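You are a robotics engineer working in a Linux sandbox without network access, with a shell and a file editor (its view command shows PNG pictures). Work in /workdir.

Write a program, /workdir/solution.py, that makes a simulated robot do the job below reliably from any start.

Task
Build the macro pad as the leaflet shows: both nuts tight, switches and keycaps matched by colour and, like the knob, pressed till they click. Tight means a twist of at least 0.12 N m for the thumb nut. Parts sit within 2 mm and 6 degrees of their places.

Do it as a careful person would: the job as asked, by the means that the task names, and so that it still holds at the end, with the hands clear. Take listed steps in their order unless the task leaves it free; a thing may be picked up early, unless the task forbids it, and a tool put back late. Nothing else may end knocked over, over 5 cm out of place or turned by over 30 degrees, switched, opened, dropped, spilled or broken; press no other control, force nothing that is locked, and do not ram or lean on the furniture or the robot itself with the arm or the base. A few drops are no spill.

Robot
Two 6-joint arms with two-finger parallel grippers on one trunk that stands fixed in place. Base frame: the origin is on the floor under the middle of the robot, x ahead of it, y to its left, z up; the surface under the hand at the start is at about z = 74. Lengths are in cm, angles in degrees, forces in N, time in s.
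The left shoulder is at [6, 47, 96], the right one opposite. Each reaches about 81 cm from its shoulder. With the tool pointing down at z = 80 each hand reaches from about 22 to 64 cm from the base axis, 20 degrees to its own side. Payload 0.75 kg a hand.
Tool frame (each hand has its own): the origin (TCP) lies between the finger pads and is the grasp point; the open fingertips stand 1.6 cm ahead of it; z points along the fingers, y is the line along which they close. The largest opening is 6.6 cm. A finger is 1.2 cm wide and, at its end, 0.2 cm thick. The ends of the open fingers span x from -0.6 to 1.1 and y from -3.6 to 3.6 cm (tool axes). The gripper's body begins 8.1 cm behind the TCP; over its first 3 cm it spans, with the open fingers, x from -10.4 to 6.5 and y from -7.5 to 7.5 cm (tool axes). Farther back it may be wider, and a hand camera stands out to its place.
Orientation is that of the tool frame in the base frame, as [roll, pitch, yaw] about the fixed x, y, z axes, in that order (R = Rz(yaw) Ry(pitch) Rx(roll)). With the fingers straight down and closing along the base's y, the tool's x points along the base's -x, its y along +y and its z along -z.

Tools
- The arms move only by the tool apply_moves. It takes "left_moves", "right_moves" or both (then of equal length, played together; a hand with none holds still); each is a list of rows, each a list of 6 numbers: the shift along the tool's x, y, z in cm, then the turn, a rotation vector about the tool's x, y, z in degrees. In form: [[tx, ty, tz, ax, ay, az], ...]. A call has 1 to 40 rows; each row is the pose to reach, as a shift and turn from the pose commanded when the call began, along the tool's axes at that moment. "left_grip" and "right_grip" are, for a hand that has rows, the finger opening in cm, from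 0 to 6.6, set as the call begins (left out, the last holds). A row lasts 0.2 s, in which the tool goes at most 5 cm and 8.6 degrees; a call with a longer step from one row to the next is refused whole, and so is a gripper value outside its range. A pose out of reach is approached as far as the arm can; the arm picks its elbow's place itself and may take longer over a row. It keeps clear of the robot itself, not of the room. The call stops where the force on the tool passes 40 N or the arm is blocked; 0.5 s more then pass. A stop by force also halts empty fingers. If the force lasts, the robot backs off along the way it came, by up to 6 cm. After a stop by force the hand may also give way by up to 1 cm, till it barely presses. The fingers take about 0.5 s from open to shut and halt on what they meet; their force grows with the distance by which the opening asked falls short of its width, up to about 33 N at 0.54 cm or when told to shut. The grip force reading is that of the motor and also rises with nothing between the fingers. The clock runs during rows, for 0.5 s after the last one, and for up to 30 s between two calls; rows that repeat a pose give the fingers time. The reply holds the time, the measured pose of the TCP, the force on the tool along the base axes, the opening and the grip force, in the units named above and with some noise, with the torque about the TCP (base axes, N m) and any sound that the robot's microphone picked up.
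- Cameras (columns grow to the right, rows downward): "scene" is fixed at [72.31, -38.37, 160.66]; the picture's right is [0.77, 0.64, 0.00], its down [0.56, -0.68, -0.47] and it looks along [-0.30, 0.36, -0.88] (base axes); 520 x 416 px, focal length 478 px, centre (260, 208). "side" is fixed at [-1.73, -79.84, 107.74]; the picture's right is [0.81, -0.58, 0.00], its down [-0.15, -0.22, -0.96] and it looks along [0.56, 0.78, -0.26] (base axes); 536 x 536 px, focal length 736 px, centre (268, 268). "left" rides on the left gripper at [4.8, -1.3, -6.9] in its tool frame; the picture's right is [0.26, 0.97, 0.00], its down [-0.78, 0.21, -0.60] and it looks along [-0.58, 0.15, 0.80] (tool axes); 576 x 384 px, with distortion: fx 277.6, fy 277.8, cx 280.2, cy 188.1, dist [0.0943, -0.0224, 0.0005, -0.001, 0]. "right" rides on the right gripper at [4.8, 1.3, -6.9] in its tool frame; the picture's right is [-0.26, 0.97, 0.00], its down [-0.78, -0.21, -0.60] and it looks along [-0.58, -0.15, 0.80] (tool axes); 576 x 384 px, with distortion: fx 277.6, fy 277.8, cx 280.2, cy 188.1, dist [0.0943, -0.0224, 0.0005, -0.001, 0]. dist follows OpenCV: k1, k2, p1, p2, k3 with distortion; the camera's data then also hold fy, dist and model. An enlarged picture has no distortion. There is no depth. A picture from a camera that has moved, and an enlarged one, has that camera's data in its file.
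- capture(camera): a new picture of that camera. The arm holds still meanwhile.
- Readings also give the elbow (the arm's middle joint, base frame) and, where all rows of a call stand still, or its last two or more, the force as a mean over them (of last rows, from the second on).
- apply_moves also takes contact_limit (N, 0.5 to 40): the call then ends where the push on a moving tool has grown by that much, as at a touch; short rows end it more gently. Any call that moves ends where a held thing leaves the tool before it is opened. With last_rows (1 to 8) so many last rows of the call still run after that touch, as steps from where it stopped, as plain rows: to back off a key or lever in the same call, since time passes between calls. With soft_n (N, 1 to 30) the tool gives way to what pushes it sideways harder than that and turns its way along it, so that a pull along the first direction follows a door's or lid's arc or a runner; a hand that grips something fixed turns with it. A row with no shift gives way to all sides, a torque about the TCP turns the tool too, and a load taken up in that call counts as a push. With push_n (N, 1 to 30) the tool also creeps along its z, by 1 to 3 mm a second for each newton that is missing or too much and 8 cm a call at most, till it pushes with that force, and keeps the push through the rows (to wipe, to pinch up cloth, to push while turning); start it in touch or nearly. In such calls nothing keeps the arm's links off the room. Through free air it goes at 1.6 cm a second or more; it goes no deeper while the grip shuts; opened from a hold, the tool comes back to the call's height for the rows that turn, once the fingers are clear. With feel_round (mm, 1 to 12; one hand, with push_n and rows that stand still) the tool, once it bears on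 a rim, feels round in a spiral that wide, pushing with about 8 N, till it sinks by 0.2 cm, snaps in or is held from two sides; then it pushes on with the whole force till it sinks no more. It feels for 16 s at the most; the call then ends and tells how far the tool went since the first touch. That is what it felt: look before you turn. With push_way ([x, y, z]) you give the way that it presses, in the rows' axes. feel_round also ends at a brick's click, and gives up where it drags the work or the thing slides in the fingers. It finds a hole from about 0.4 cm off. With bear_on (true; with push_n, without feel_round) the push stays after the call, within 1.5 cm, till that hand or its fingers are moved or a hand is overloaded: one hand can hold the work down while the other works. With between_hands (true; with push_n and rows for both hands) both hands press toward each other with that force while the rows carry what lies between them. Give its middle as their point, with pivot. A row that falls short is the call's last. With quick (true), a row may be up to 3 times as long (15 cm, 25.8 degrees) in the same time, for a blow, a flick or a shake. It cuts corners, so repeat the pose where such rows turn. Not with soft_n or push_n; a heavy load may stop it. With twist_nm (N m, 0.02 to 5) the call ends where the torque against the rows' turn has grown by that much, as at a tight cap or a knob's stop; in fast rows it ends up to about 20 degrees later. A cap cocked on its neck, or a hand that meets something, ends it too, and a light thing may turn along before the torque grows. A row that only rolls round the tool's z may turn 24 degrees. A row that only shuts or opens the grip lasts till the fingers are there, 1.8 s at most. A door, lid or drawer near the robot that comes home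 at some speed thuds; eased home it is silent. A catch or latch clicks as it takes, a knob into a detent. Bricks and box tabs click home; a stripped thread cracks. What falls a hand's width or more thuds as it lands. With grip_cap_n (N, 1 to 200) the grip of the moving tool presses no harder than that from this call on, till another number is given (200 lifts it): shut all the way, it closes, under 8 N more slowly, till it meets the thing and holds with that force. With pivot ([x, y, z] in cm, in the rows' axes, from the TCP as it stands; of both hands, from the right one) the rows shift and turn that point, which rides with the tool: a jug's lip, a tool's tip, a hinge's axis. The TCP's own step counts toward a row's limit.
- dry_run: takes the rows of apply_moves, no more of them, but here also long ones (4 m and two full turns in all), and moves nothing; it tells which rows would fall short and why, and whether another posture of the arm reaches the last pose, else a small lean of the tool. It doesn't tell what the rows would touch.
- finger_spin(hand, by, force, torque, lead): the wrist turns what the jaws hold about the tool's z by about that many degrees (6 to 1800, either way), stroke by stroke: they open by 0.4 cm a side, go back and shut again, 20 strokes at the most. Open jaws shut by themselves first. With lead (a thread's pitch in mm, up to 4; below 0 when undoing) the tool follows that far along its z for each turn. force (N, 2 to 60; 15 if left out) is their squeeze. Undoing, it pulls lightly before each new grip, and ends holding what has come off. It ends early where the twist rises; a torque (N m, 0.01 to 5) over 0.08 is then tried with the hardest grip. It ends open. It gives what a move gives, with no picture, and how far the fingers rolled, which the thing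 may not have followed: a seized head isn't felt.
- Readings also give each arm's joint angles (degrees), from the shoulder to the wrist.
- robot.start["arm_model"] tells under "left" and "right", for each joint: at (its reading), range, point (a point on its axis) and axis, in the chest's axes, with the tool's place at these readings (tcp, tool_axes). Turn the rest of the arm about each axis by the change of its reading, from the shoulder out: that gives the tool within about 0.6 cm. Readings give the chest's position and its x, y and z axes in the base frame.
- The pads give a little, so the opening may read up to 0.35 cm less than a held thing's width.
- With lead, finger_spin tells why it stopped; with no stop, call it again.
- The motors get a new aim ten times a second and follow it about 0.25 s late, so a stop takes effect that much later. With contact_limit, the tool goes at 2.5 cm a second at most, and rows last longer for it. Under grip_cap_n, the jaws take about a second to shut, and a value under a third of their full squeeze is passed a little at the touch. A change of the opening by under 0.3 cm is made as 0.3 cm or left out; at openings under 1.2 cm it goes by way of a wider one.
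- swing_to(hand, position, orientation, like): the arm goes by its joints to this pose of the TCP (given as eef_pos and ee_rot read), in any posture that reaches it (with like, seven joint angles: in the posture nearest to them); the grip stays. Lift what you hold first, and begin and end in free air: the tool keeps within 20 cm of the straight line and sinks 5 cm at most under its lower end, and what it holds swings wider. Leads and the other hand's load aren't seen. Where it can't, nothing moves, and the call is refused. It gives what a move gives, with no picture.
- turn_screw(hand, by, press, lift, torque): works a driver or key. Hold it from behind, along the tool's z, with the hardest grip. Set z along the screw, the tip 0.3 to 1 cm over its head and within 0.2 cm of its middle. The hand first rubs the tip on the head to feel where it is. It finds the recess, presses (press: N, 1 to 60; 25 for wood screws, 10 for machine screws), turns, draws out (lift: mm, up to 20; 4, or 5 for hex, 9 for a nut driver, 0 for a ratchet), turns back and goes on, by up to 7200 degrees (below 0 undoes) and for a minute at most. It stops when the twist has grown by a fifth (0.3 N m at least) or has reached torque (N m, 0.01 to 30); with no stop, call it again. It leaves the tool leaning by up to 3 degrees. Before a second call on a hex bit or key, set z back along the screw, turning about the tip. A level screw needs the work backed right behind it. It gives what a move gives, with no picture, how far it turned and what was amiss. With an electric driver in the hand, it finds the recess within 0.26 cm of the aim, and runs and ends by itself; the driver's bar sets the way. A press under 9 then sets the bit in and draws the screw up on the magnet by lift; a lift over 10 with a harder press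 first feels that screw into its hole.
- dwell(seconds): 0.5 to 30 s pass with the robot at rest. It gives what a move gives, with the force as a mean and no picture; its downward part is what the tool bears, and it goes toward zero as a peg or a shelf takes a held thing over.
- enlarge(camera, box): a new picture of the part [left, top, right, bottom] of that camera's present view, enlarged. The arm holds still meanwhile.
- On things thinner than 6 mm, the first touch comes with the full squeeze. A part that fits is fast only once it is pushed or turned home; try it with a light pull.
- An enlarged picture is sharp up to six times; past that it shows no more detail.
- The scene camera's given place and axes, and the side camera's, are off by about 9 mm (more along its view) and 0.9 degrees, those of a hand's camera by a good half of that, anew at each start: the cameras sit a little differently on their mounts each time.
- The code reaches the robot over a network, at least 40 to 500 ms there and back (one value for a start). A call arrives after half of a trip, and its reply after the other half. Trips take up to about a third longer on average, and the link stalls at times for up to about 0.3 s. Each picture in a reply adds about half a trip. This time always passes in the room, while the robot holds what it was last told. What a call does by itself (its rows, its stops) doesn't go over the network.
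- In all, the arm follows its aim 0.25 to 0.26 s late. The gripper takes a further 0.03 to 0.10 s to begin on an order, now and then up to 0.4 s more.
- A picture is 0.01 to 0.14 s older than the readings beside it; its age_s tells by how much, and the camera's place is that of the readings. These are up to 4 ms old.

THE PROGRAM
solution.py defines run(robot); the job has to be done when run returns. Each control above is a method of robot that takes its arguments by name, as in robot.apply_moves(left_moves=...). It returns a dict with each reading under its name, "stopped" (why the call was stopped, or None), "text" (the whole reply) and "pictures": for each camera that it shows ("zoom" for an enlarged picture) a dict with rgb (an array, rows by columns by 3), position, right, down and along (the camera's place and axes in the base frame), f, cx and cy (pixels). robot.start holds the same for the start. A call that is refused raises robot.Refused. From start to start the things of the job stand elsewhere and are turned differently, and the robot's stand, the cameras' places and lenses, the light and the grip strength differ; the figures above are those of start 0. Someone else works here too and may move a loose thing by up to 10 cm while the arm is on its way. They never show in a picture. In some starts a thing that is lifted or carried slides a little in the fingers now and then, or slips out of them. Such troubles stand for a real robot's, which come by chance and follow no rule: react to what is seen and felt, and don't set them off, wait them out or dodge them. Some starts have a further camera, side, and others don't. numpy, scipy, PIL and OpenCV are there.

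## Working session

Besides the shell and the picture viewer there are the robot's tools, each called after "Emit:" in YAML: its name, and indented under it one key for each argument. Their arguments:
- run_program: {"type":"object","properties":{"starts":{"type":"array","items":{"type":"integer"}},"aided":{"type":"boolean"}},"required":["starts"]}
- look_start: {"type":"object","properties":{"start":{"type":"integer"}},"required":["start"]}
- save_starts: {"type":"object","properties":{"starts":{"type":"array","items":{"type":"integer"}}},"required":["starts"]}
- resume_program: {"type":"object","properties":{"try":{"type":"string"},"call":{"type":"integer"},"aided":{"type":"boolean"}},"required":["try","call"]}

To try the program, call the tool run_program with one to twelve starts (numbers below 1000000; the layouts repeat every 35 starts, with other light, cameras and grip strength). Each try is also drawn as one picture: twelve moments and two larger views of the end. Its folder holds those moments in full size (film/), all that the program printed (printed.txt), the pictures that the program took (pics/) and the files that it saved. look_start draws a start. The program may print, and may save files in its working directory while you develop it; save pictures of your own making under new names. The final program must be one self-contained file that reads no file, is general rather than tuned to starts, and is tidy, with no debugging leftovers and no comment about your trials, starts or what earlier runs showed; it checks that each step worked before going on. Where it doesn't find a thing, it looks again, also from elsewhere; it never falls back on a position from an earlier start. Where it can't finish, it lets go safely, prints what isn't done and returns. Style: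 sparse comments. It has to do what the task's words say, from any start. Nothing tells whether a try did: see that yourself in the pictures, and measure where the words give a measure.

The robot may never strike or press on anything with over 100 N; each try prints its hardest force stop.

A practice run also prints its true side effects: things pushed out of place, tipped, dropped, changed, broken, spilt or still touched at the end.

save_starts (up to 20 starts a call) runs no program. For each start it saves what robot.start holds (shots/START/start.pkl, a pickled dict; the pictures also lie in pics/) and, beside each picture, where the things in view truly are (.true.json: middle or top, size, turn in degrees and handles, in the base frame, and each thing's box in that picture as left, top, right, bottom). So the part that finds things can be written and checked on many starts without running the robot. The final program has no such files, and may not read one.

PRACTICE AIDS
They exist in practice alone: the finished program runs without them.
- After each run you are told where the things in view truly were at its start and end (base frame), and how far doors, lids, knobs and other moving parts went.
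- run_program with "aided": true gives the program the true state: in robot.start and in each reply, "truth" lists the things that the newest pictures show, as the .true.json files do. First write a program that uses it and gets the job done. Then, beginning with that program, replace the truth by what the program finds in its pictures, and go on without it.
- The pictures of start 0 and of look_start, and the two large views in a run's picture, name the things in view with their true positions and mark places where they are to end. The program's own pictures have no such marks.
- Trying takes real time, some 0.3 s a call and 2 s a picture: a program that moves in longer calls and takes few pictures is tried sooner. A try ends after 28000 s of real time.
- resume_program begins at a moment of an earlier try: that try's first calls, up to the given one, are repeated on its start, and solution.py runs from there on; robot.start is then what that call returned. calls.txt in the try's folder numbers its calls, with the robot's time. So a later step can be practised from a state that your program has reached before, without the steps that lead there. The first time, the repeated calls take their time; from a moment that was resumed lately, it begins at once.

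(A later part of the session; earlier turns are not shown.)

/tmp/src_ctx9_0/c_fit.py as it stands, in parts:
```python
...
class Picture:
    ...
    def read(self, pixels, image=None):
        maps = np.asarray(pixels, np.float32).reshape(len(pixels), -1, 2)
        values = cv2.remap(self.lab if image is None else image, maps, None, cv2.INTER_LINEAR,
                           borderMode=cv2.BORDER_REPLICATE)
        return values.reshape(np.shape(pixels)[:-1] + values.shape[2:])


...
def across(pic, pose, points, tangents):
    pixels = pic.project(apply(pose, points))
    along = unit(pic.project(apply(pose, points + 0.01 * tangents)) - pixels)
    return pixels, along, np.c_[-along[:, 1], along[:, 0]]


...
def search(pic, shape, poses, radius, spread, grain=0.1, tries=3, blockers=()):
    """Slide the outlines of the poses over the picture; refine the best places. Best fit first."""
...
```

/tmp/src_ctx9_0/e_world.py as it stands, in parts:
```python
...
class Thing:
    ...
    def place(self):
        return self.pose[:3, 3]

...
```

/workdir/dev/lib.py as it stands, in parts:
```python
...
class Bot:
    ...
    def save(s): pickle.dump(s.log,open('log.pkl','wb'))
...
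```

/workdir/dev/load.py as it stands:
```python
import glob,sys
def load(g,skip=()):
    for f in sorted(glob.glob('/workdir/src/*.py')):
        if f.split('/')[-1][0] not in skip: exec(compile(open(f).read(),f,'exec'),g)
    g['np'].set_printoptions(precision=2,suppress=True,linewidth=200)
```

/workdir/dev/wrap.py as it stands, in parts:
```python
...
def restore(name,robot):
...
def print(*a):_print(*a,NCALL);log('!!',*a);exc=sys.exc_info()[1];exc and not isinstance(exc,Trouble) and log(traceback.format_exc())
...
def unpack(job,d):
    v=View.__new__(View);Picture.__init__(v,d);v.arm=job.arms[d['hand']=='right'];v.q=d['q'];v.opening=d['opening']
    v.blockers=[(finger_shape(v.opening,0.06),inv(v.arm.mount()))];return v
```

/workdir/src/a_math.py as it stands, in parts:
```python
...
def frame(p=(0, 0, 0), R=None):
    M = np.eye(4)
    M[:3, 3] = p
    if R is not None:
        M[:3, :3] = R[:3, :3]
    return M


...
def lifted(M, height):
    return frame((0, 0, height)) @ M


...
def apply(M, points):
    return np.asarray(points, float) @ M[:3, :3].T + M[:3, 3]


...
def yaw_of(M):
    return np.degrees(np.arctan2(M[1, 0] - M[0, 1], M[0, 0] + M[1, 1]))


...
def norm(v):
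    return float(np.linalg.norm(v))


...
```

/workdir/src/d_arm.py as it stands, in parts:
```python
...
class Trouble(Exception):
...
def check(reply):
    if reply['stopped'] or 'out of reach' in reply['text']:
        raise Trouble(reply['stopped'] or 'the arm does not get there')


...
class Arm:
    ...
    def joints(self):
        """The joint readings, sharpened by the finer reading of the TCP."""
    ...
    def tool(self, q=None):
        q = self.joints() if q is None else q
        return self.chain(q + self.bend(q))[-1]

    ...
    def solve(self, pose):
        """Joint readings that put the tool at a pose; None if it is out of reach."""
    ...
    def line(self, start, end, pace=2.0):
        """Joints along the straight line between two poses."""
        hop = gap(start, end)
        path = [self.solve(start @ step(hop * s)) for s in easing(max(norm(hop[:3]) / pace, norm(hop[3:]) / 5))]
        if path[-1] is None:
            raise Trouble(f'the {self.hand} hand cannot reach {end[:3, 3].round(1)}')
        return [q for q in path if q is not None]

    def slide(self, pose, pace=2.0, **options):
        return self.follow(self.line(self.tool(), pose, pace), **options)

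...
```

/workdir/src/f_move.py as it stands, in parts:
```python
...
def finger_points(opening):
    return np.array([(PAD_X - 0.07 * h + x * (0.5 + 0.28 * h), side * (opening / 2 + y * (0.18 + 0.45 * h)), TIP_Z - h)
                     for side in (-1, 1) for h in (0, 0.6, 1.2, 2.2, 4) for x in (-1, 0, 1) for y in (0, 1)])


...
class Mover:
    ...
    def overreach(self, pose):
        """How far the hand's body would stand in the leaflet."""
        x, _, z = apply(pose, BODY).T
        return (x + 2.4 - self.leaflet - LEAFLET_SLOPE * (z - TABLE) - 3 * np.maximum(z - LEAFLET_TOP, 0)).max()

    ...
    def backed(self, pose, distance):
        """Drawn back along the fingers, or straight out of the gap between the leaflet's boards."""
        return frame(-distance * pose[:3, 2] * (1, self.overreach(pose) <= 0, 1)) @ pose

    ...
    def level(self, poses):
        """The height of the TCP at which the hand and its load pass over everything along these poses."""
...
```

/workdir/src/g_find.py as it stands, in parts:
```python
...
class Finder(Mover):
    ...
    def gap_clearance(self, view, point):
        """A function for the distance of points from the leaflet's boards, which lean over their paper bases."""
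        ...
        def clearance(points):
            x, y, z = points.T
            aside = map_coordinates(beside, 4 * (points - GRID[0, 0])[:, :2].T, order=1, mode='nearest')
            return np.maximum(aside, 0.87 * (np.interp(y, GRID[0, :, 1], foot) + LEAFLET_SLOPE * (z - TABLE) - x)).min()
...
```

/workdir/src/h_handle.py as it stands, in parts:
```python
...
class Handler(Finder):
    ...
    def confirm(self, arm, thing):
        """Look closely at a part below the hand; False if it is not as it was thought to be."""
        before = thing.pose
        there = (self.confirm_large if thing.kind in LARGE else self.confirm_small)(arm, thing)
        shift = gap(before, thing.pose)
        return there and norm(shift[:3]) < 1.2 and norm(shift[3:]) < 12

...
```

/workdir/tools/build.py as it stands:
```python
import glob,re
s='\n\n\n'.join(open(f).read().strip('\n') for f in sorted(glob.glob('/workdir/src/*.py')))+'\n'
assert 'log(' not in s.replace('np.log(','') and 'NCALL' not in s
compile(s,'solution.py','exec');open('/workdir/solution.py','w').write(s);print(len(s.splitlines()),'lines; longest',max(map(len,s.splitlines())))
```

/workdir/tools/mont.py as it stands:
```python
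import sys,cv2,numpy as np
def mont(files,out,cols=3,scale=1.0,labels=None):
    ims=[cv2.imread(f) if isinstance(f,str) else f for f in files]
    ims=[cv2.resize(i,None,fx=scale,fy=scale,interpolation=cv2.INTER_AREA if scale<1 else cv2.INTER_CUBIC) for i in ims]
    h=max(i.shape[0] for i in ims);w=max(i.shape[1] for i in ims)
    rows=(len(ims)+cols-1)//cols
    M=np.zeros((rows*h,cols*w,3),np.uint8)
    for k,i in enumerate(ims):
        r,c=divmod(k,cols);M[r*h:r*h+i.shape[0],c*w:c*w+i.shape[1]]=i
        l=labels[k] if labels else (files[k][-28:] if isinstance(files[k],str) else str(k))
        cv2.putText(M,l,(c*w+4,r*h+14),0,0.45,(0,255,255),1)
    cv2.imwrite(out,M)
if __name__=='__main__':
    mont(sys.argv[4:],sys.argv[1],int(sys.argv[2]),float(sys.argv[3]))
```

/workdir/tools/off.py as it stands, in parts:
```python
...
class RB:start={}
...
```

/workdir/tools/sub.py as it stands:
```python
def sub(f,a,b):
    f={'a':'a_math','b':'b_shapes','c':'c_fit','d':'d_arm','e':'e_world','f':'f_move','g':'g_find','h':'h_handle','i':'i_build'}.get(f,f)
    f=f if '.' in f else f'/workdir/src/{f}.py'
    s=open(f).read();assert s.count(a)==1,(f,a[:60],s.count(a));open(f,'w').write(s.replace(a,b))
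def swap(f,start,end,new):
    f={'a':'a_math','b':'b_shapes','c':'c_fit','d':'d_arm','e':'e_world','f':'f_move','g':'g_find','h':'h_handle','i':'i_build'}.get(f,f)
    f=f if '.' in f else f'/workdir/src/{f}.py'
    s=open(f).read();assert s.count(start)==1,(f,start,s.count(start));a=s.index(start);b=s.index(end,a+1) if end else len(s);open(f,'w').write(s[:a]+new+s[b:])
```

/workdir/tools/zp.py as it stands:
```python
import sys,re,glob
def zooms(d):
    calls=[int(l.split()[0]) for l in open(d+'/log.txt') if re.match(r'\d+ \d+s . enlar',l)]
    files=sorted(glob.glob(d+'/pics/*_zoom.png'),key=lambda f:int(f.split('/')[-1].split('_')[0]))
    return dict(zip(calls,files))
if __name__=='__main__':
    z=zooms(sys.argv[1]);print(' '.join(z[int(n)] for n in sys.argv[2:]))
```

View /workdir/view/m.png

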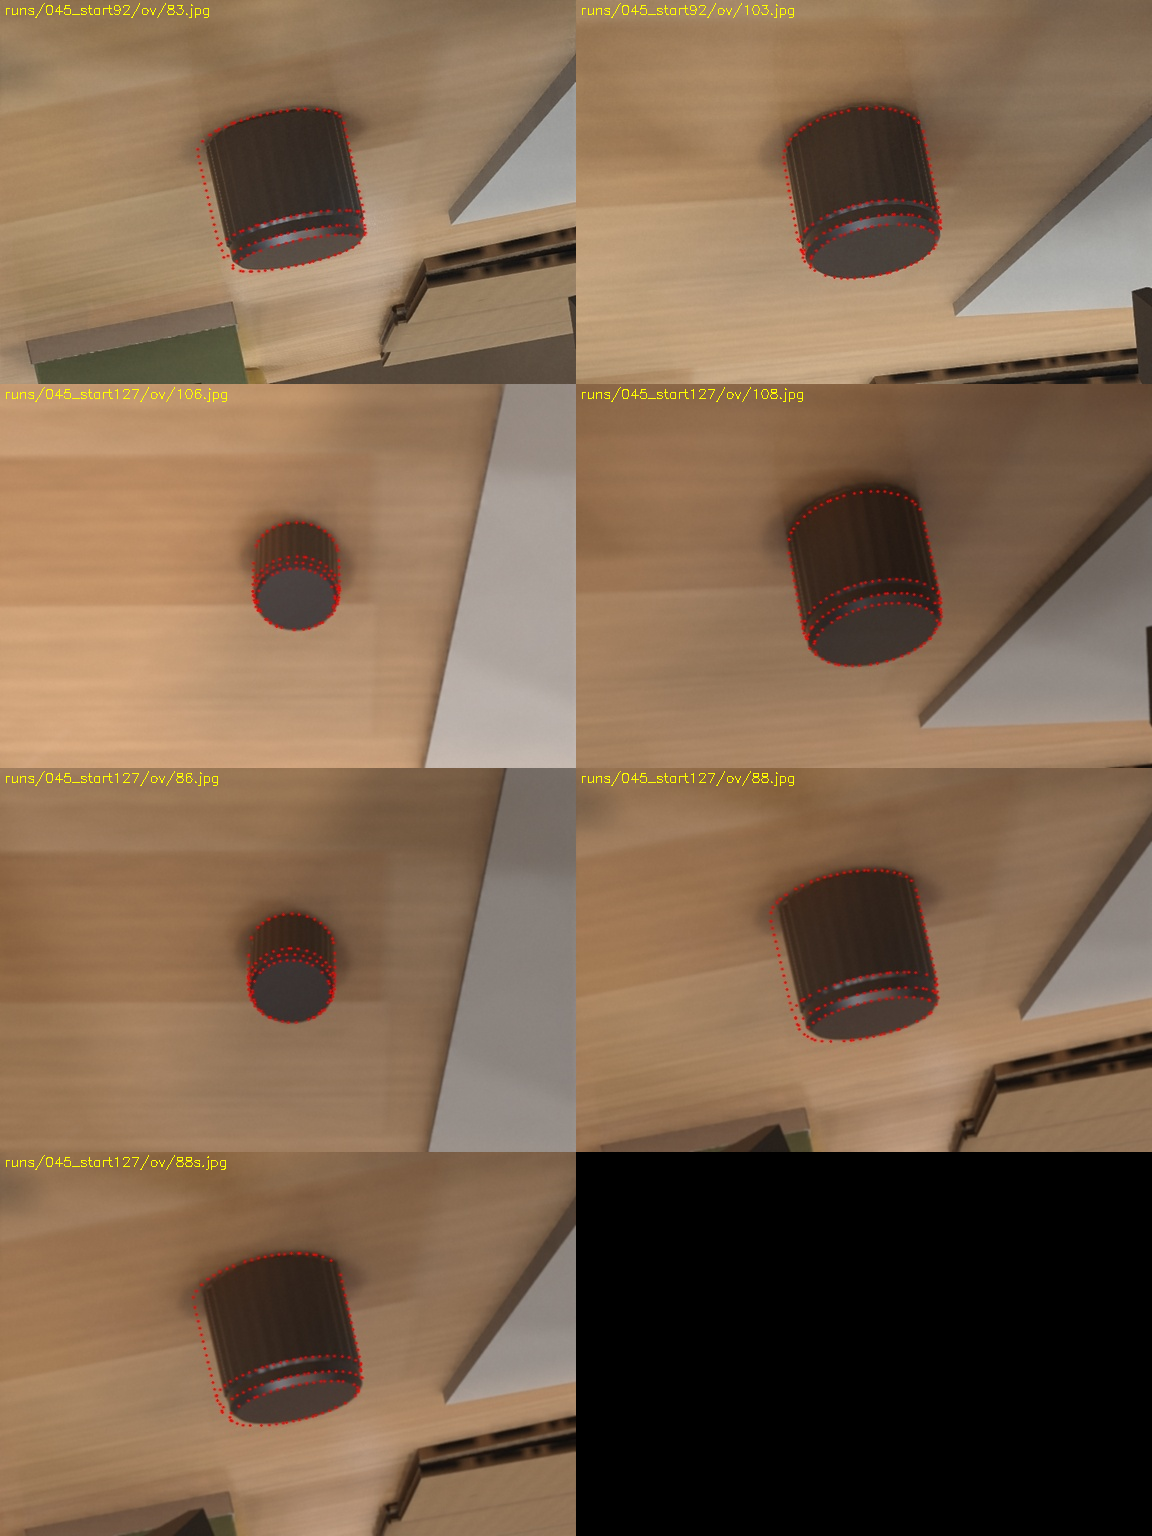

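```bash
cd /workdir
cat > /tmp/e1.py <<'EOF'
from sub import sub,swap
swap('f',"    def overreach(self, pose):","    def backed(",'''    def overreach(self, pose, points=BODY, spare=2.4):
        """How far the hand's body would stand in the leaflet."""
        x, _, z = apply(pose, points).T
        return (x + spare - self.leaflet - LEAFLET_SLOPE * (z - TABLE) - 3 * np.maximum(z - LEAFLET_TOP, 0)).max()

    def outside(self, arm, pose):
        """Drawn back and up till the whole hand is in front of the leaflet's boards."""
        depth = max(self.overreach(pose), self.overreach(pose, OPEN_FINGERS, 1.6), 0)
        poses = [frame(np.array([-1, 0, rise]) * depth / (1 + LEAFLET_SLOPE * rise)) @ pose for rise in (0.7, 1.5, 4, 0)]
        return next((p for p in poses if arm.solve(p) is not None), None)

''')
sub('f','''def hand_points(opening):''','''OPEN_FINGERS = finger_points(6.6)


def hand_points(opening):''')
swap('f',"        if self.overreach(arm.tool()) > 0.5:","        level = self.level(",'''        start, end = self.outside(arm, arm.tool()), self.outside(arm, goal)
        if end is None:
            raise Trouble(f'the {arm.hand} hand cannot reach {goal[:3, 3].round(1)}')
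        if start is not None and norm(gap(start, arm.tool())) > 0.4:
            check(arm.slide(start))
        inward = arm.line(end, goal, 1.0) if norm(gap(end, goal)) > 0.2 else []
        start, goal = arm.tool(), end
        first, last = arm.joints(), arm.solve(goal)
''')
sub('f','''            mended = arm.solve(self.outside(pose))
            across.append(q if mended is None else mended)''','''            mended = self.outside(arm, pose)
            across.append(q if mended is None else arm.solve(mended))''')
sub('d',"np.array([-120, -95, 22, -115, 8, -168.0]), np.array([120, 69.4, 165, 115, 120, 168.0])","np.array([-120, -95, 22, -135, 8, -168.0]), np.array([120, 69.4, 165, 135, 120, 168.0])")
swap('h',"        for option, aside, short in itertools.product(","    def ways(",'''        for option, aside in itertools.product(options, np.linspace(-1.6, 1.6, 9)):
            way = Way(arm, thing, *option)
            pose = lifted(thing.pose @ way.local @ frame((0, aside, 0)), 0.3)
            way.local, way.opening = inv(thing.pose) @ pose, min(way.opening - 0.3 + 2 * abs(aside), 6.6)
            points = apply(pose, hand_points(way.opening))
            room, stops = clearance(points), (pose, self.backed(pose, 4.5), lifted(pose, 3))
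            if room > -0.9 and points[:, 2].min() > TABLE + 0.25 and all(
                    q is not None and q[2] > 30 and q[4] > 11 and self.outside(arm, stop) is not None
                    for stop, q in zip(stops, map(arm.solve, stops))):
                way.cost += 4 * max(1.4 - room, 0) ** 2 + abs(aside) / 2
                ways.append(way)
        return ways

''')
sub('h','''        if not self.confirm(arm, thing):
            thing.failures.pop()''','''        # A grazing look tells the distance worse than the one from above did.
        if (way.slant < 50 or thing.tipped) and not self.confirm(arm, thing):
            thing.failures.pop()''')
EOF
PYTHONPATH=tools python /tmp/e1.py && cat > /tmp/x2.py <<'EOF'
exec(open('/workdir/tools/off.py').read())
for d in sorted(glob.glob('runs/04[35]_start*')):
  for f in sorted(glob.glob(d+'/gap*.pkl'))[:1]:
    n=int(re.search(r'gap(\d+)',f)[1])
    try:job=restore(f'{d}/{n}_s1.pkl',RB())
    except Exception as e:print(d,e);continue
    v=unpack(job,pickle.load(open(f,'rb'))[0]);job.view_from_above=lambda *a,**k:v;job.confirm=lambda *a:True
    knob=max(job.loose,key=lambda t:t.place[0]);t=time.time()
    ways=job.ways(knob);cl=job.gap_clearance(v,knob.place)
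    print(d,knob,knob.place,len(ways),round(time.time()-t,1))
    for w in ways[:3]:
        P=knob.pose@w.local;a=w.arm
        print('   ',a.hand,round(w.angle+yaw_of(knob.pose)),w.lean,round(w.opening,1),round(w.cost,1),round(cl(apply(P,hand_points(w.opening))),2),a.solve(P).round(),[(job.outside(a,S)[:3,3].round(1),a.solve(job.outside(a,S)).round()) for S in (job.backed(P,4.5),lifted(P,3))])
EOF
python /tmp/x2.py
```

```text
runs/043_start116 knob [ 68.61 -17.78  74.  ] 367 0.8
    right 18 45 2.9 3.6 1.5 [ 27.  60.  61. -27.  18.  33.] [(array([ 62.5, -18. ,  81. ]), array([ 30.,  46.,  80., -44.,  15.,  52.])), (array([ 63.3, -18. ,  82.4]), array([ 29.,  45.,  78., -35.,  17.,  43.]))]
    right 15 45 2.9 3.7 1.89 [ 28.  60.  61. -34.  20.  43.] [(array([ 62.6, -18. ,  80.9]), array([ 30.,  46.,  79., -49.,  18.,  60.])), (array([ 63.4, -18. ,  82.3]), array([ 30.,  46.,  77., -42.,  20.,  52.]))]
    right 12 45 2.9 3.8 2.28 [ 28.  61.  60. -40.  22.  51.] [(array([ 62.7, -17.9,  80.8]), array([ 31.,  47.,  78., -53.,  20.,  66.])), (array([ 63.5, -17.9,  82.2]), array([ 31.,  47.,  76., -46.,  22.,  59.]))]
runs/043_start120 knob [ 71.85 -17.52  74.  ] 178 0.5
    right 0 52 2.9 5.3 1.23 [ 32.  69.  46. -58.  29.  73.] [(array([ 64.2, -17.5,  81.1]), array([ 35.,  51.,  74., -75.,  28.,  93.])), (array([ 65.4, -17.5,  83. ]), array([ 35.,  50.,  70., -68.,  29.,  85.]))]
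    right 0 52 3.7 5.5 1.23 [ 31.  69.  47. -59.  28.  73.] [(array([ 64.2, -17.9,  81.1]), array([ 35.,  51.,  74., -75.,  28.,  94.])), (array([ 65.4, -17.9,  83. ]), array([ 34.,  50.,  71., -69.,  28.,  86.]))]
    right 0 52 4.5 5.7 1.23 [ 31.  68.  49. -60.  28.  74.] [(array([ 64.2, -18.3,  81.1]), array([ 35.,  50.,  75., -76.,  27.,  95.])), (array([ 65.4, -18.3,  83. ]), array([ 34.,  50.,  72., -69.,  28.,  87.]))]
runs/043_start89 knob [ 69.07 -12.64  74.  ] 0 0.2
runs/043_start92 knob [ 69.47 -16.02  74.  ] 0 0.2
runs/043_start95 knob [ 63.88 -14.67  74.  ] 443 1.0
    right 12 45 2.9 4.0 1.61 [ 33.  55.  71. -51.  18.  73.] [(array([ 58.1, -14.8,  80.7]), array([ 37.,  43.,  86., -59.,  19.,  84.])), (array([ 58.9, -14.8,  82.1]), array([ 36.,  42.,  84., -53.,  20.,  77.]))]
    right 9 45 2.9 4.1 1.99 [ 34.  56.  70. -52.  21.  76.] [(array([ 58.2, -14.8,  80.6]), array([ 37.,  44.,  84., -59.,  22.,  86.])), (array([ 59.1, -14.8,  82. ]), array([ 37.,  43.,  82., -53.,  23.,  79.]))]
    right 6 45 2.9 4.1 2.36 [ 35.  56.  68. -52.  24.  79.] [(array([ 58.4, -14.8,  80.5]), array([ 38.,  45.,  83., -58.,  25.,  88.])), (array([ 59.2, -14.8,  81.9]), array([ 37.,  44.,  80., -53.,  26.,  82.]))]
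runs/045_start127 knob [ 69.66 -15.62  74.  ] 67 0.3
    right 24 45 6.1 4.0 1.46 [24. 63. 55. -1. 17.  2.] [(array([ 60. , -17.4,  84.1]), array([ 29.,  38.,  88., -23.,   9.,  29.])), (array([ 60.7, -17.4,  85.4]), array([ 29.,  38.,  86., -17.,  12.,  22.]))]
    right 24 45 5.3 7.3 0.47 [25. 63. 55. -2. 17.  4.] [(array([ 59.9, -17. ,  84. ]), array([ 30.,  38.,  88., -25.,  10.,  30.])), (array([ 60.7, -17. ,  85.3]), array([ 29.,  38.,  85., -18.,  12.,  23.]))]
    right 21 45 6.1 8.0 0.42 [ 25.  63.  55. -10.  17.  14.] [(array([ 60. , -17.4,  83.9]), array([ 30.,  38.,  88., -35.,  11.,  43.])), (array([ 60.8, -17.4,  85.3]), array([ 29.,  38.,  85., -27.,  13.,  34.]))]
runs/045_start89 knob [ 69.   -12.66  74.  ] 104 0.4
    right 6 52 4.5 9.7 0.38 [ 37.  69.  47. -59.  26.  74.] [(array([ 59.6, -12. ,  82.3]), array([ 43.,  48.,  78., -76.,  27.,  97.])), (array([ 60.7, -12. ,  84.2]), array([ 42.,  47.,  75., -70.,  27.,  89.]))]
    right 12 45 5.3 10.0 0.21 [ 35.  69.  43. -34.  28.  45.] [(array([ 59.7, -11.6,  83. ]), array([ 40.,  46.,  75., -51.,  24.,  67.])), (array([ 60.5, -11.6,  84.4]), array([ 40.,  46.,  72., -46.,  25.,  61.]))]
    right 6 56 4.5 10.8 0.37 [ 38.  68.  51. -73.  25.  88.] [(array([ 59.4, -12. ,  81.9]), array([ 43.,  48.,  81., -89.,  28., 110.])), (array([ 60.6, -12. ,  84.1]), array([ 42.,  47.,  78., -83.,  27., 102.]))]
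runs/045_start92 knob [ 69.67 -15.77  74.  ] 91 0.4
    right 24 45 5.3 3.9 2.92 [24. 63. 55. -1. 16.  3.] [(array([ 59.6, -17.2,  84.3]), array([ 30.,  37.,  89., -25.,   9.,  31.])), (array([ 60.3, -17.2,  85.6]), array([ 29.,  37.,  87., -18.,  12.,  23.]))]
    right 24 45 6.1 4.0 4.07 [24. 63. 55. -0. 16.  2.] [(array([ 59.6, -17.6,  84.3]), array([ 29.,  37.,  89., -24.,   9.,  29.])), (array([ 60.4, -17.6,  85.7]), array([ 29.,  37.,  87., -17.,  11.,  22.]))]
    right 21 45 6.1 4.2 2.87 [25. 63. 55. -9. 17. 13.] [(array([ 59.7, -17.5,  84.2]), array([ 30.,  37.,  89., -36.,  11.,  43.])), (array([ 60.4, -17.5,  85.6]), array([ 30.,  37.,  87., -28.,  13.,  35.]))]
```

```bash
cd /workdir && sed -i "s|for f in sorted(glob.glob(d+'/gap\*.pkl'))\[:1\]|for f in sorted(glob.glob(d+'/gap*.pkl'),key=lambda f:int(re.search(r'gap(\\\\d+)',f)[1]))[:1]|; s|04\[35\]|045|" /tmp/x2.py && python /tmp/x2.py
```

```text
runs/045_start127 knob [ 69.49 -16.07  74.  ] 34 0.3
    right 15 56 3.7 19.3 -0.39 [ 29.  62.  64. -93.  11. 103.] [(array([ 59.4, -16. ,  82.3]), array([  35.,   42.,   92., -113.,   18.,  128.])), (array([ 60.6, -16. ,  84.5]), array([  34.,   40.,   90., -103.,   16.,  116.]))]
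    right 15 56 4.5 19.8 -0.41 [ 29.  62.  64. -92.  12. 102.] [(array([ 59.3, -15.6,  82.3]), array([  35.,   42.,   92., -112.,   18.,  126.])), (array([ 60.6, -15.6,  84.4]), array([  34.,   41.,   89., -101.,   16.,  115.]))]
    right 12 60 2.9 19.9 -0.38 [  30.   62.   66. -111.   17.  122.] [(array([ 59.3, -16.3,  81.9]), array([  36.,   43.,   94., -121.,   24.,  137.])), (array([ 60.7, -16.3,  84.3]), array([  35.,   41.,   91., -113.,   22.,  129.]))]
runs/045_start89 knob [ 69.   -12.66  74.  ] 104 0.4
    right 6 52 4.5 9.7 0.38 [ 37.  69.  47. -59.  26.  74.] [(array([ 59.6, -12. ,  82.3]), array([ 43.,  48.,  78., -76.,  27.,  97.])), (array([ 60.7, -12. ,  84.2]), array([ 42.,  47.,  75., -70.,  27.,  89.]))]
    right 12 45 5.3 10.0 0.21 [ 35.  69.  43. -34.  28.  45.] [(array([ 59.7, -11.6,  83. ]), array([ 40.,  46.,  75., -51.,  24.,  67.])), (array([ 60.5, -11.6,  84.4]), array([ 40.,  46.,  72., -46.,  25.,  61.]))]
    right 6 56 4.5 10.8 0.37 [ 38.  68.  51. -73.  25.  88.] [(array([ 59.4, -12. ,  81.9]), array([ 43.,  48.,  81., -89.,  28., 110.])), (array([ 60.6, -12. ,  84.1]), array([ 42.,  47.,  78., -83.,  27., 102.]))]
runs/045_start92 knob [ 69.55 -16.    74.  ] 30 0.3
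    right 15 56 3.7 20.1 -0.45 [ 29.  62.  64. -92.  12. 102.] [(array([ 59. , -15.9,  82.6]), array([  35.,   41.,   93., -113.,   18.,  127.])), (array([ 60.3, -15.9,  84.8]), array([  34.,   39.,   91., -102.,   16.,  116.]))]
    right 15 56 4.5 20.3 -0.45 [ 29.  62.  64. -91.  12. 101.] [(array([ 59. , -15.5,  82.6]), array([  35.,   41.,   93., -112.,   18.,  126.])), (array([ 60.2, -15.5,  84.7]), array([  34.,   40.,   90., -101.,   16.,  114.]))]
    right 15 52 3.7 20.5 -0.55 [ 29.  62.  61. -61.  12.  71.] [(array([ 59.2, -15.9,  83. ]), array([ 34.,  40.,  91., -92.,  15., 106.])), (array([ 60.3, -15.9,  84.9]), array([ 34.,  39.,  88., -79.,  15.,  92.]))]
```

```bash
cd /workdir && PYTHONPATH=tools python - <<'EOF'
from sub import sub
sub('h',"q[4] > 11 and","q[4] > 13 and")
EOF
python /tmp/x2.py | cut -c1-100; cp dev/gaptest.py solution.py
```

```text
runs/045_start127 knob [ 69.49 -16.07  74.  ] 27 0.3
    right 12 60 2.9 19.9 -0.38 [  30.   62.   66. -111.   17.  122.] [(array([ 59.3, -16.3,  81.9]),
    right 12 60 3.7 20.1 -0.38 [  30.   62.   66. -109.   17.  121.] [(array([ 59.3, -15.9,  81.9]),
    right 15 60 4.5 20.2 -0.37 [  30.   62.   66. -117.   14.  127.] [(array([ 59.1, -15.6,  81.9]),
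runs/045_start89 knob [ 69.   -12.66  74.  ] 98 0.4
    right 6 52 4.5 9.7 0.38 [ 37.  69.  47. -59.  26.  74.] [(array([ 59.6, -12. ,  82.3]), array([ 
    right 12 45 5.3 10.0 0.21 [ 35.  69.  43. -34.  28.  45.] [(array([ 59.7, -11.6,  83. ]), array(
    right 6 56 4.5 10.8 0.37 [ 38.  68.  51. -73.  25.  88.] [(array([ 59.4, -12. ,  81.9]), array([
runs/045_start92 knob [ 69.55 -16.    74.  ] 23 0.3
    right 12 60 3.7 20.9 -0.43 [  30.   63.   65. -108.   17.  120.] [(array([ 58.9, -15.9,  82.1]),
    right 15 60 4.5 21.0 -0.42 [  30.   62.   66. -116.   14.  126.] [(array([ 58.8, -15.5,  82.2]),
    right 15 60 3.7 22.1 -0.51 [  29.   62.   67. -117.   14.  127.] [(array([ 58.8, -15.9,  82.3]),
```

Emit:
run_program:
  starts: [92,127,89,120]

```text
start 92: the program ran to its end; ended at 221 s after 112 calls; force stops 0; side effects: none; picture: runs/046_start92/film.png
truly, at the start (base frame, cm): macro pad case middle [46.6, 11.1, 75.6], turned -87.0 degrees; circuit board middle [29.5, 30.4, 76.0], turned 70.0 degrees; switch plate middle [45.0, 31.0, 75.5], turned -77.0 degrees; thumb nut middle [31.7, 10.7, 74.5], turned -26.0 degrees; thumb nut middle [40.3, 7.8, 74.5], turned 179.0 degrees; pad switch middle [30.6, 3.2, 74.8], turned -42.0 degrees; pad switch middle [22.7, -4.2, 74.8], turned 62.0 degrees; pad switch middle [36.3, -24.1, 74.8], turned 134.0 degrees; pad switch middle [27.4, -19.8, 74.8], turned 40.0 degrees; pad switch middle [52.8, 7.1, 74.8], turned -170.0 degrees; pad switch middle [45.7, -0.3, 74.8], turned -93.0 degrees; pad switch middle [33.8, -11.1, 74.8], turned -60.0 degrees; pad keycap middle [40.1, -5.1, 74.6], turned -179.0 degrees; pad keycap middle [47.6, -5.6, 74.6], turned -83.0 degrees; pad keycap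 middle [42.4, -9.0, 74.6], turned -136.0 degrees; pad keycap middle [43.2, -19.2, 74.6], turned -91.0 degrees
truly, at the end (base frame, cm): macro pad case middle [46.6, 11.1, 75.6], turned -87.0 degrees; circuit board middle [29.5, 30.4, 76.0], turned 70.0 degrees; switch plate middle [45.0, 31.0, 75.5], turned -77.0 degrees; thumb nut middle [31.7, 10.7, 74.5], turned -26.0 degrees; thumb nut middle [40.3, 7.8, 74.5], turned 179.0 degrees; pad switch middle [30.6, 3.2, 74.8], turned -42.0 degrees; pad switch middle [22.7, -4.2, 74.8], turned 62.0 degrees; pad switch middle [36.3, -24.1, 74.8], turned 134.0 degrees; pad switch middle [27.4, -19.8, 74.8], turned 40.0 degrees; pad switch middle [52.8, 7.1, 74.8], turned -170.0 degrees; pad switch middle [45.7, -0.3, 74.8], turned -93.0 degrees; pad switch middle [33.8, -11.1, 74.8], turned -60.0 degrees; pad keycap middle [40.1, -5.1, 74.6], turned -179.0 degrees; pad keycap middle [47.6, -5.6, 74.6], turned -83.0 degrees; pad keycap middle [42.4, -9.0, 74.6], turned -136.0 degrees; pad keycap middle [43.2, -19.2, 74.6], turned -91.0 degrees
knob True [108]

start 127: the program ran to its end; ended at 217 s after 112 calls; force stops 0; side effects: none; picture: runs/046_start127/film.png
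truly, at the start (base frame, cm): macro pad case middle [46.6, 11.1, 75.6], turned -87.0 degrees; circuit board middle [29.5, 30.4, 76.0], turned 70.0 degrees; switch plate middle [45.0, 31.0, 75.5], turned -77.0 degrees; thumb nut middle [31.7, 10.7, 74.5], turned -26.0 degrees; thumb nut middle [40.3, 7.8, 74.5], turned 179.0 degrees; pad switch middle [30.6, 3.2, 74.8], turned -42.0 degrees; pad switch middle [22.7, -4.2, 74.8], turned 62.0 degrees; pad switch middle [36.3, -24.1, 74.8], turned 134.0 degrees; pad switch middle [27.4, -19.8, 74.8], turned 40.0 degrees; pad switch middle [52.8, 7.1, 74.8], turned -170.0 degrees; pad switch middle [45.7, -0.3, 74.8], turned -93.0 degrees; pad switch middle [33.8, -11.1, 74.8], turned -60.0 degrees; pad keycap middle [40.1, -5.1, 74.6], turned -179.0 degrees; pad keycap middle [47.6, -5.6, 74.6], turned -83.0 degrees; pad keycap middle [42.4, -9.0, 74.6], turned -136.0 degrees; pad keycap middle [43.2, -19.2, 74.6], turned -91.0 degrees
truly, at the end (base frame, cm): macro pad case middle [46.6, 11.1, 75.6], turned -87.0 degrees; circuit board middle [29.5, 30.4, 76.0], turned 70.0 degrees; switch plate middle [45.0, 31.0, 75.5], turned -77.0 degrees; thumb nut middle [31.7, 10.7, 74.5], turned -26.0 degrees; thumb nut middle [40.3, 7.8, 74.5], turned 179.0 degrees; pad switch middle [30.6, 3.2, 74.8], turned -42.0 degrees; pad switch middle [22.7, -4.2, 74.8], turned 62.0 degrees; pad switch middle [36.3, -24.1, 74.8], turned 134.0 degrees; pad switch middle [27.4, -19.8, 74.8], turned 40.0 degrees; pad switch middle [52.8, 7.1, 74.8], turned -170.0 degrees; pad switch middle [45.7, -0.3, 74.8], turned -93.0 degrees; pad switch middle [33.8, -11.1, 74.8], turned -60.0 degrees; pad keycap middle [40.1, -5.1, 74.6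], turned -179.0 degrees; pad keycap middle [47.6, -5.6, 74.6], turned -83.0 degrees; pad keycap middle [42.4, -9.0, 74.6], turned -136.0 degrees; pad keycap middle [43.2, -19.2, 74.6], turned -91.0 degrees
knob True [108]

start 89: the program ran to its end; ended at 297 s after 165 calls; force stops 0; side effects: none; picture: runs/046_start89/film.png
truly, at the start (base frame, cm): macro pad case middle [47.0, 15.8, 75.6], turned 107.0 degrees; circuit board middle [38.9, 45.9, 75.3], turned 47.0 degrees; switch plate middle [49.6, 33.7, 75.5], turned -116.0 degrees; thumb nut middle [31.2, 8.7, 74.5], turned 171.0 degrees; thumb nut middle [32.6, 12.6, 74.5], turned 104.0 degrees; pad switch middle [37.8, 3.1, 74.8], turned 143.0 degrees; pad switch middle [30.0, 2.8, 74.8], turned -82.0 degrees; pad switch middle [27.6, -9.2, 74.8], turned -61.0 degrees; pad switch middle [48.7, -25.7, 74.8], turned 15.0 degrees; pad switch middle [38.6, 11.4, 74.8], turned -84.0 degrees; pad switch middle [33.7, -6.1, 74.8], turned -95.0 degrees; pad switch middle [54.5, -10.1, 74.8], turned -101.0 degrees; pad keycap middle [45.2, 2.4, 74.6], turned 21.0 degrees; pad keycap middle [46.5, -4.3, 74.6], turned -91.0 degrees; pad keycap middle [37.8, -9.9, 74.6], turned -111.0 degrees; pad keycap middle [47.7, -21.6, 74.6], turned 110.0 degrees
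truly, at the end (base frame, cm): macro pad case middle [47.0, 15.8, 75.6], turned 107.0 degrees; circuit board middle [38.9, 45.9, 75.3], turned 47.0 degrees; switch plate middle [49.6, 33.7, 75.5], turned -116.0 degrees; thumb nut middle [31.2, 8.7, 74.5], turned 171.0 degrees; thumb nut middle [32.6, 12.6, 74.5], turned 104.0 degrees; pad switch middle [37.8, 3.1, 74.8], turned 143.0 degrees; pad switch middle [30.0, 2.8, 74.8], turned -82.0 degrees; pad switch middle [27.6, -9.2, 74.8], turned -61.0 degrees; pad switch middle [48.7, -25.7, 74.8], turned 15.0 degrees; pad switch middle [38.6, 11.4, 74.8], turned -84.0 degrees; pad switch middle [33.7, -6.1, 74.8], turned -95.0 degrees; pad switch middle [54.5, -10.1, 74.8], turned -101.0 degrees; pad keycap middle [45.2, 2.4, 74.6], turned 21.0 degrees; pad keycap middle [46.5, -4.3, 74.6], turned -91.0 degrees; pad keycap middle [37.8, -9.9, 74.6], turned -111.0 degrees; pad keycap middle [47.7, -21.6, 74.6], turned 110.0 degrees
green cap True [105]
pink cap True [131]
knob True [161]

start 120: the program ran to its end; ended at 287 s after 161 calls; force stops 0; side effects: none; picture: runs/046_start120/film.png
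truly, at the start (base frame, cm): macro pad case middle [50.0, 5.6, 75.6], turned -82.0 degrees; circuit board middle [39.5, 2.9, 75.3], turned 72.0 degrees; switch plate middle [49.7, 31.2, 75.5], turned -105.0 degrees; thumb nut middle [41.2, 21.6, 74.5], turned 165.0 degrees; thumb nut middle [33.3, 5.8, 74.5], turned -77.0 degrees; pad switch middle [29.9, 1.5, 74.8], turned 120.0 degrees; pad switch middle [33.7, -5.7, 74.8], turned -96.0 degrees; pad switch middle [38.4, -5.5, 74.8], turned -82.0 degrees; pad switch middle [33.0, -23.6, 74.8], turned 47.0 degrees; pad switch middle [44.1, -10.6, 74.8], turned -164.0 degrees; pad switch middle [59.2, -4.0, 74.8], turned -50.0 degrees; pad switch middle [43.2, -15.8, 74.8], turned -92.0 degrees; pad keycap middle [49.4, -9.0, 74.6], turned -111.0 degrees; pad keycap middle [45.3, -6.8, 74.6], turned -142.0 degrees; pad keycap middle [55.2, -6.0, 74.6], turned -69.0 degrees; pad keycap middle [46.1, -24.3, 74.6], turned -80.0 degrees
truly, at the end (base frame, cm): macro pad case middle [50.0, 5.6, 75.6], turned -82.0 degrees; circuit board middle [39.5, 2.9, 75.3], turned 72.0 degrees; switch plate middle [49.7, 31.2, 75.5], turned -105.0 degrees; thumb nut middle [41.2, 21.6, 74.5], turned 165.0 degrees; thumb nut middle [33.3, 5.8, 74.5], turned -77.0 degrees; pad switch middle [29.9, 1.5, 74.8], turned 120.0 degrees; pad switch middle [33.7, -5.7, 74.8], turned -96.0 degrees; pad switch middle [38.4, -5.5, 74.8], turned -82.0 degrees; pad switch middle [33.0, -23.6, 74.8], turned 47.0 degrees; pad switch middle [44.1, -10.6, 74.8], turned -164.0 degrees; pad switch middle [59.2, -4.0, 74.8], turned -50.0 degrees; pad switch middle [43.2, -15.8, 74.8], turned -92.0 degrees; pad keycap middle [49.4, -9.0, 74.6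], turned -111.0 degrees; pad keycap middle [45.3, -6.8, 74.6], turned -142.0 degrees; pad keycap middle [55.2, -6.0, 74.6], turned -69.0 degrees; pad keycap middle [46.1, -24.3, 74.6], turned -80.0 degrees
knob True [157]
```

```bash
cd /workdir; grep -h CLEAR runs/046_start*/log.txt | cut -c1-150; python - <<'EOF'
import glob,numpy as np
from PIL import Image
rows=[]
for s in (92,127,89,120):
    f=sorted(glob.glob(f'/workdir/runs/046_start{s}/film/*.png'))
    a,b=[np.array(Image.open(x).convert('RGB')).astype(int) for x in (f[0],f[-1])]
    print(a.shape)
    rows.append(np.hstack([b,np.clip(np.abs(a-b)*3,0,255)]).astype(np.uint8))
w=min(r.shape[1] for r in rows)
im=Image.fromarray(np.vstack([r[:,:w] for r in rows]));im.thumbnail((1200,1600));im.save('/workdir/view/m.png')
EOF
```

```text
CLEAR [np.float64(1.13), np.float64(0.86)] [ 31.3  69.8  44.9 -56.2  30.   70.5] [ 31.32  69.05  46.53 -58.49  28.81  72.71]
CLEAR [np.float64(0.2), np.float64(0.18)] [ 31.4  63.6  60.2 -81.3  20.8  97. ] [ 31.39  63.36  60.53 -80.36  20.87  96.53]
CLEAR [np.float64(0.43), np.float64(0.41)] [ 37.   69.2  46.5 -57.7  26.7  72.6] [ 37.08  68.57  47.64 -58.84  26.23  73.75]
CLEAR [np.float64(-0.41), np.float64(-0.66)] [  30.2   63.3   64.3 -107.8   16.9  119.7] [  30.15   62.57   65.26 -107.99   16.87  119.95]
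(400, 640, 3)
(400, 640, 3)
(400, 640, 3)
(400, 640, 3)
```

View /workdir/view/m.png

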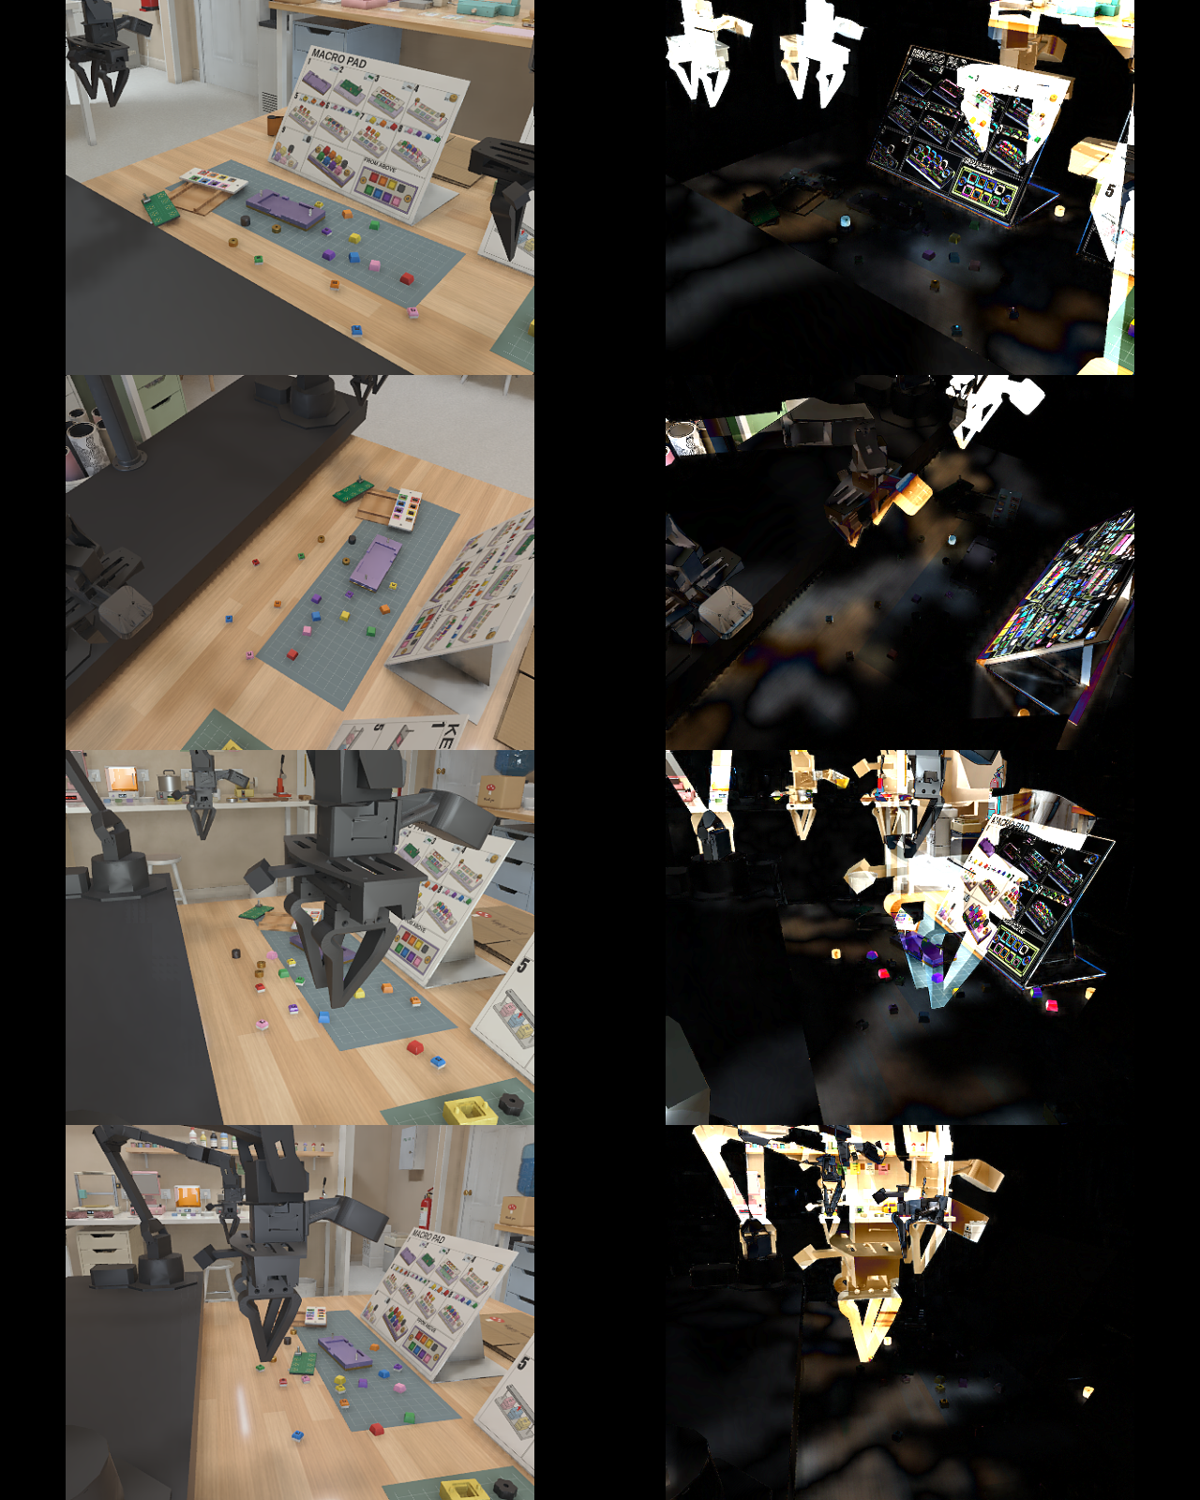

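```bash
cd /workdir && rm -rf /tmp/src_ctx10_0 && cp -r src /tmp/src_ctx10_0 && python tools/build.py
```

```text
2018 lines; longest 134
```

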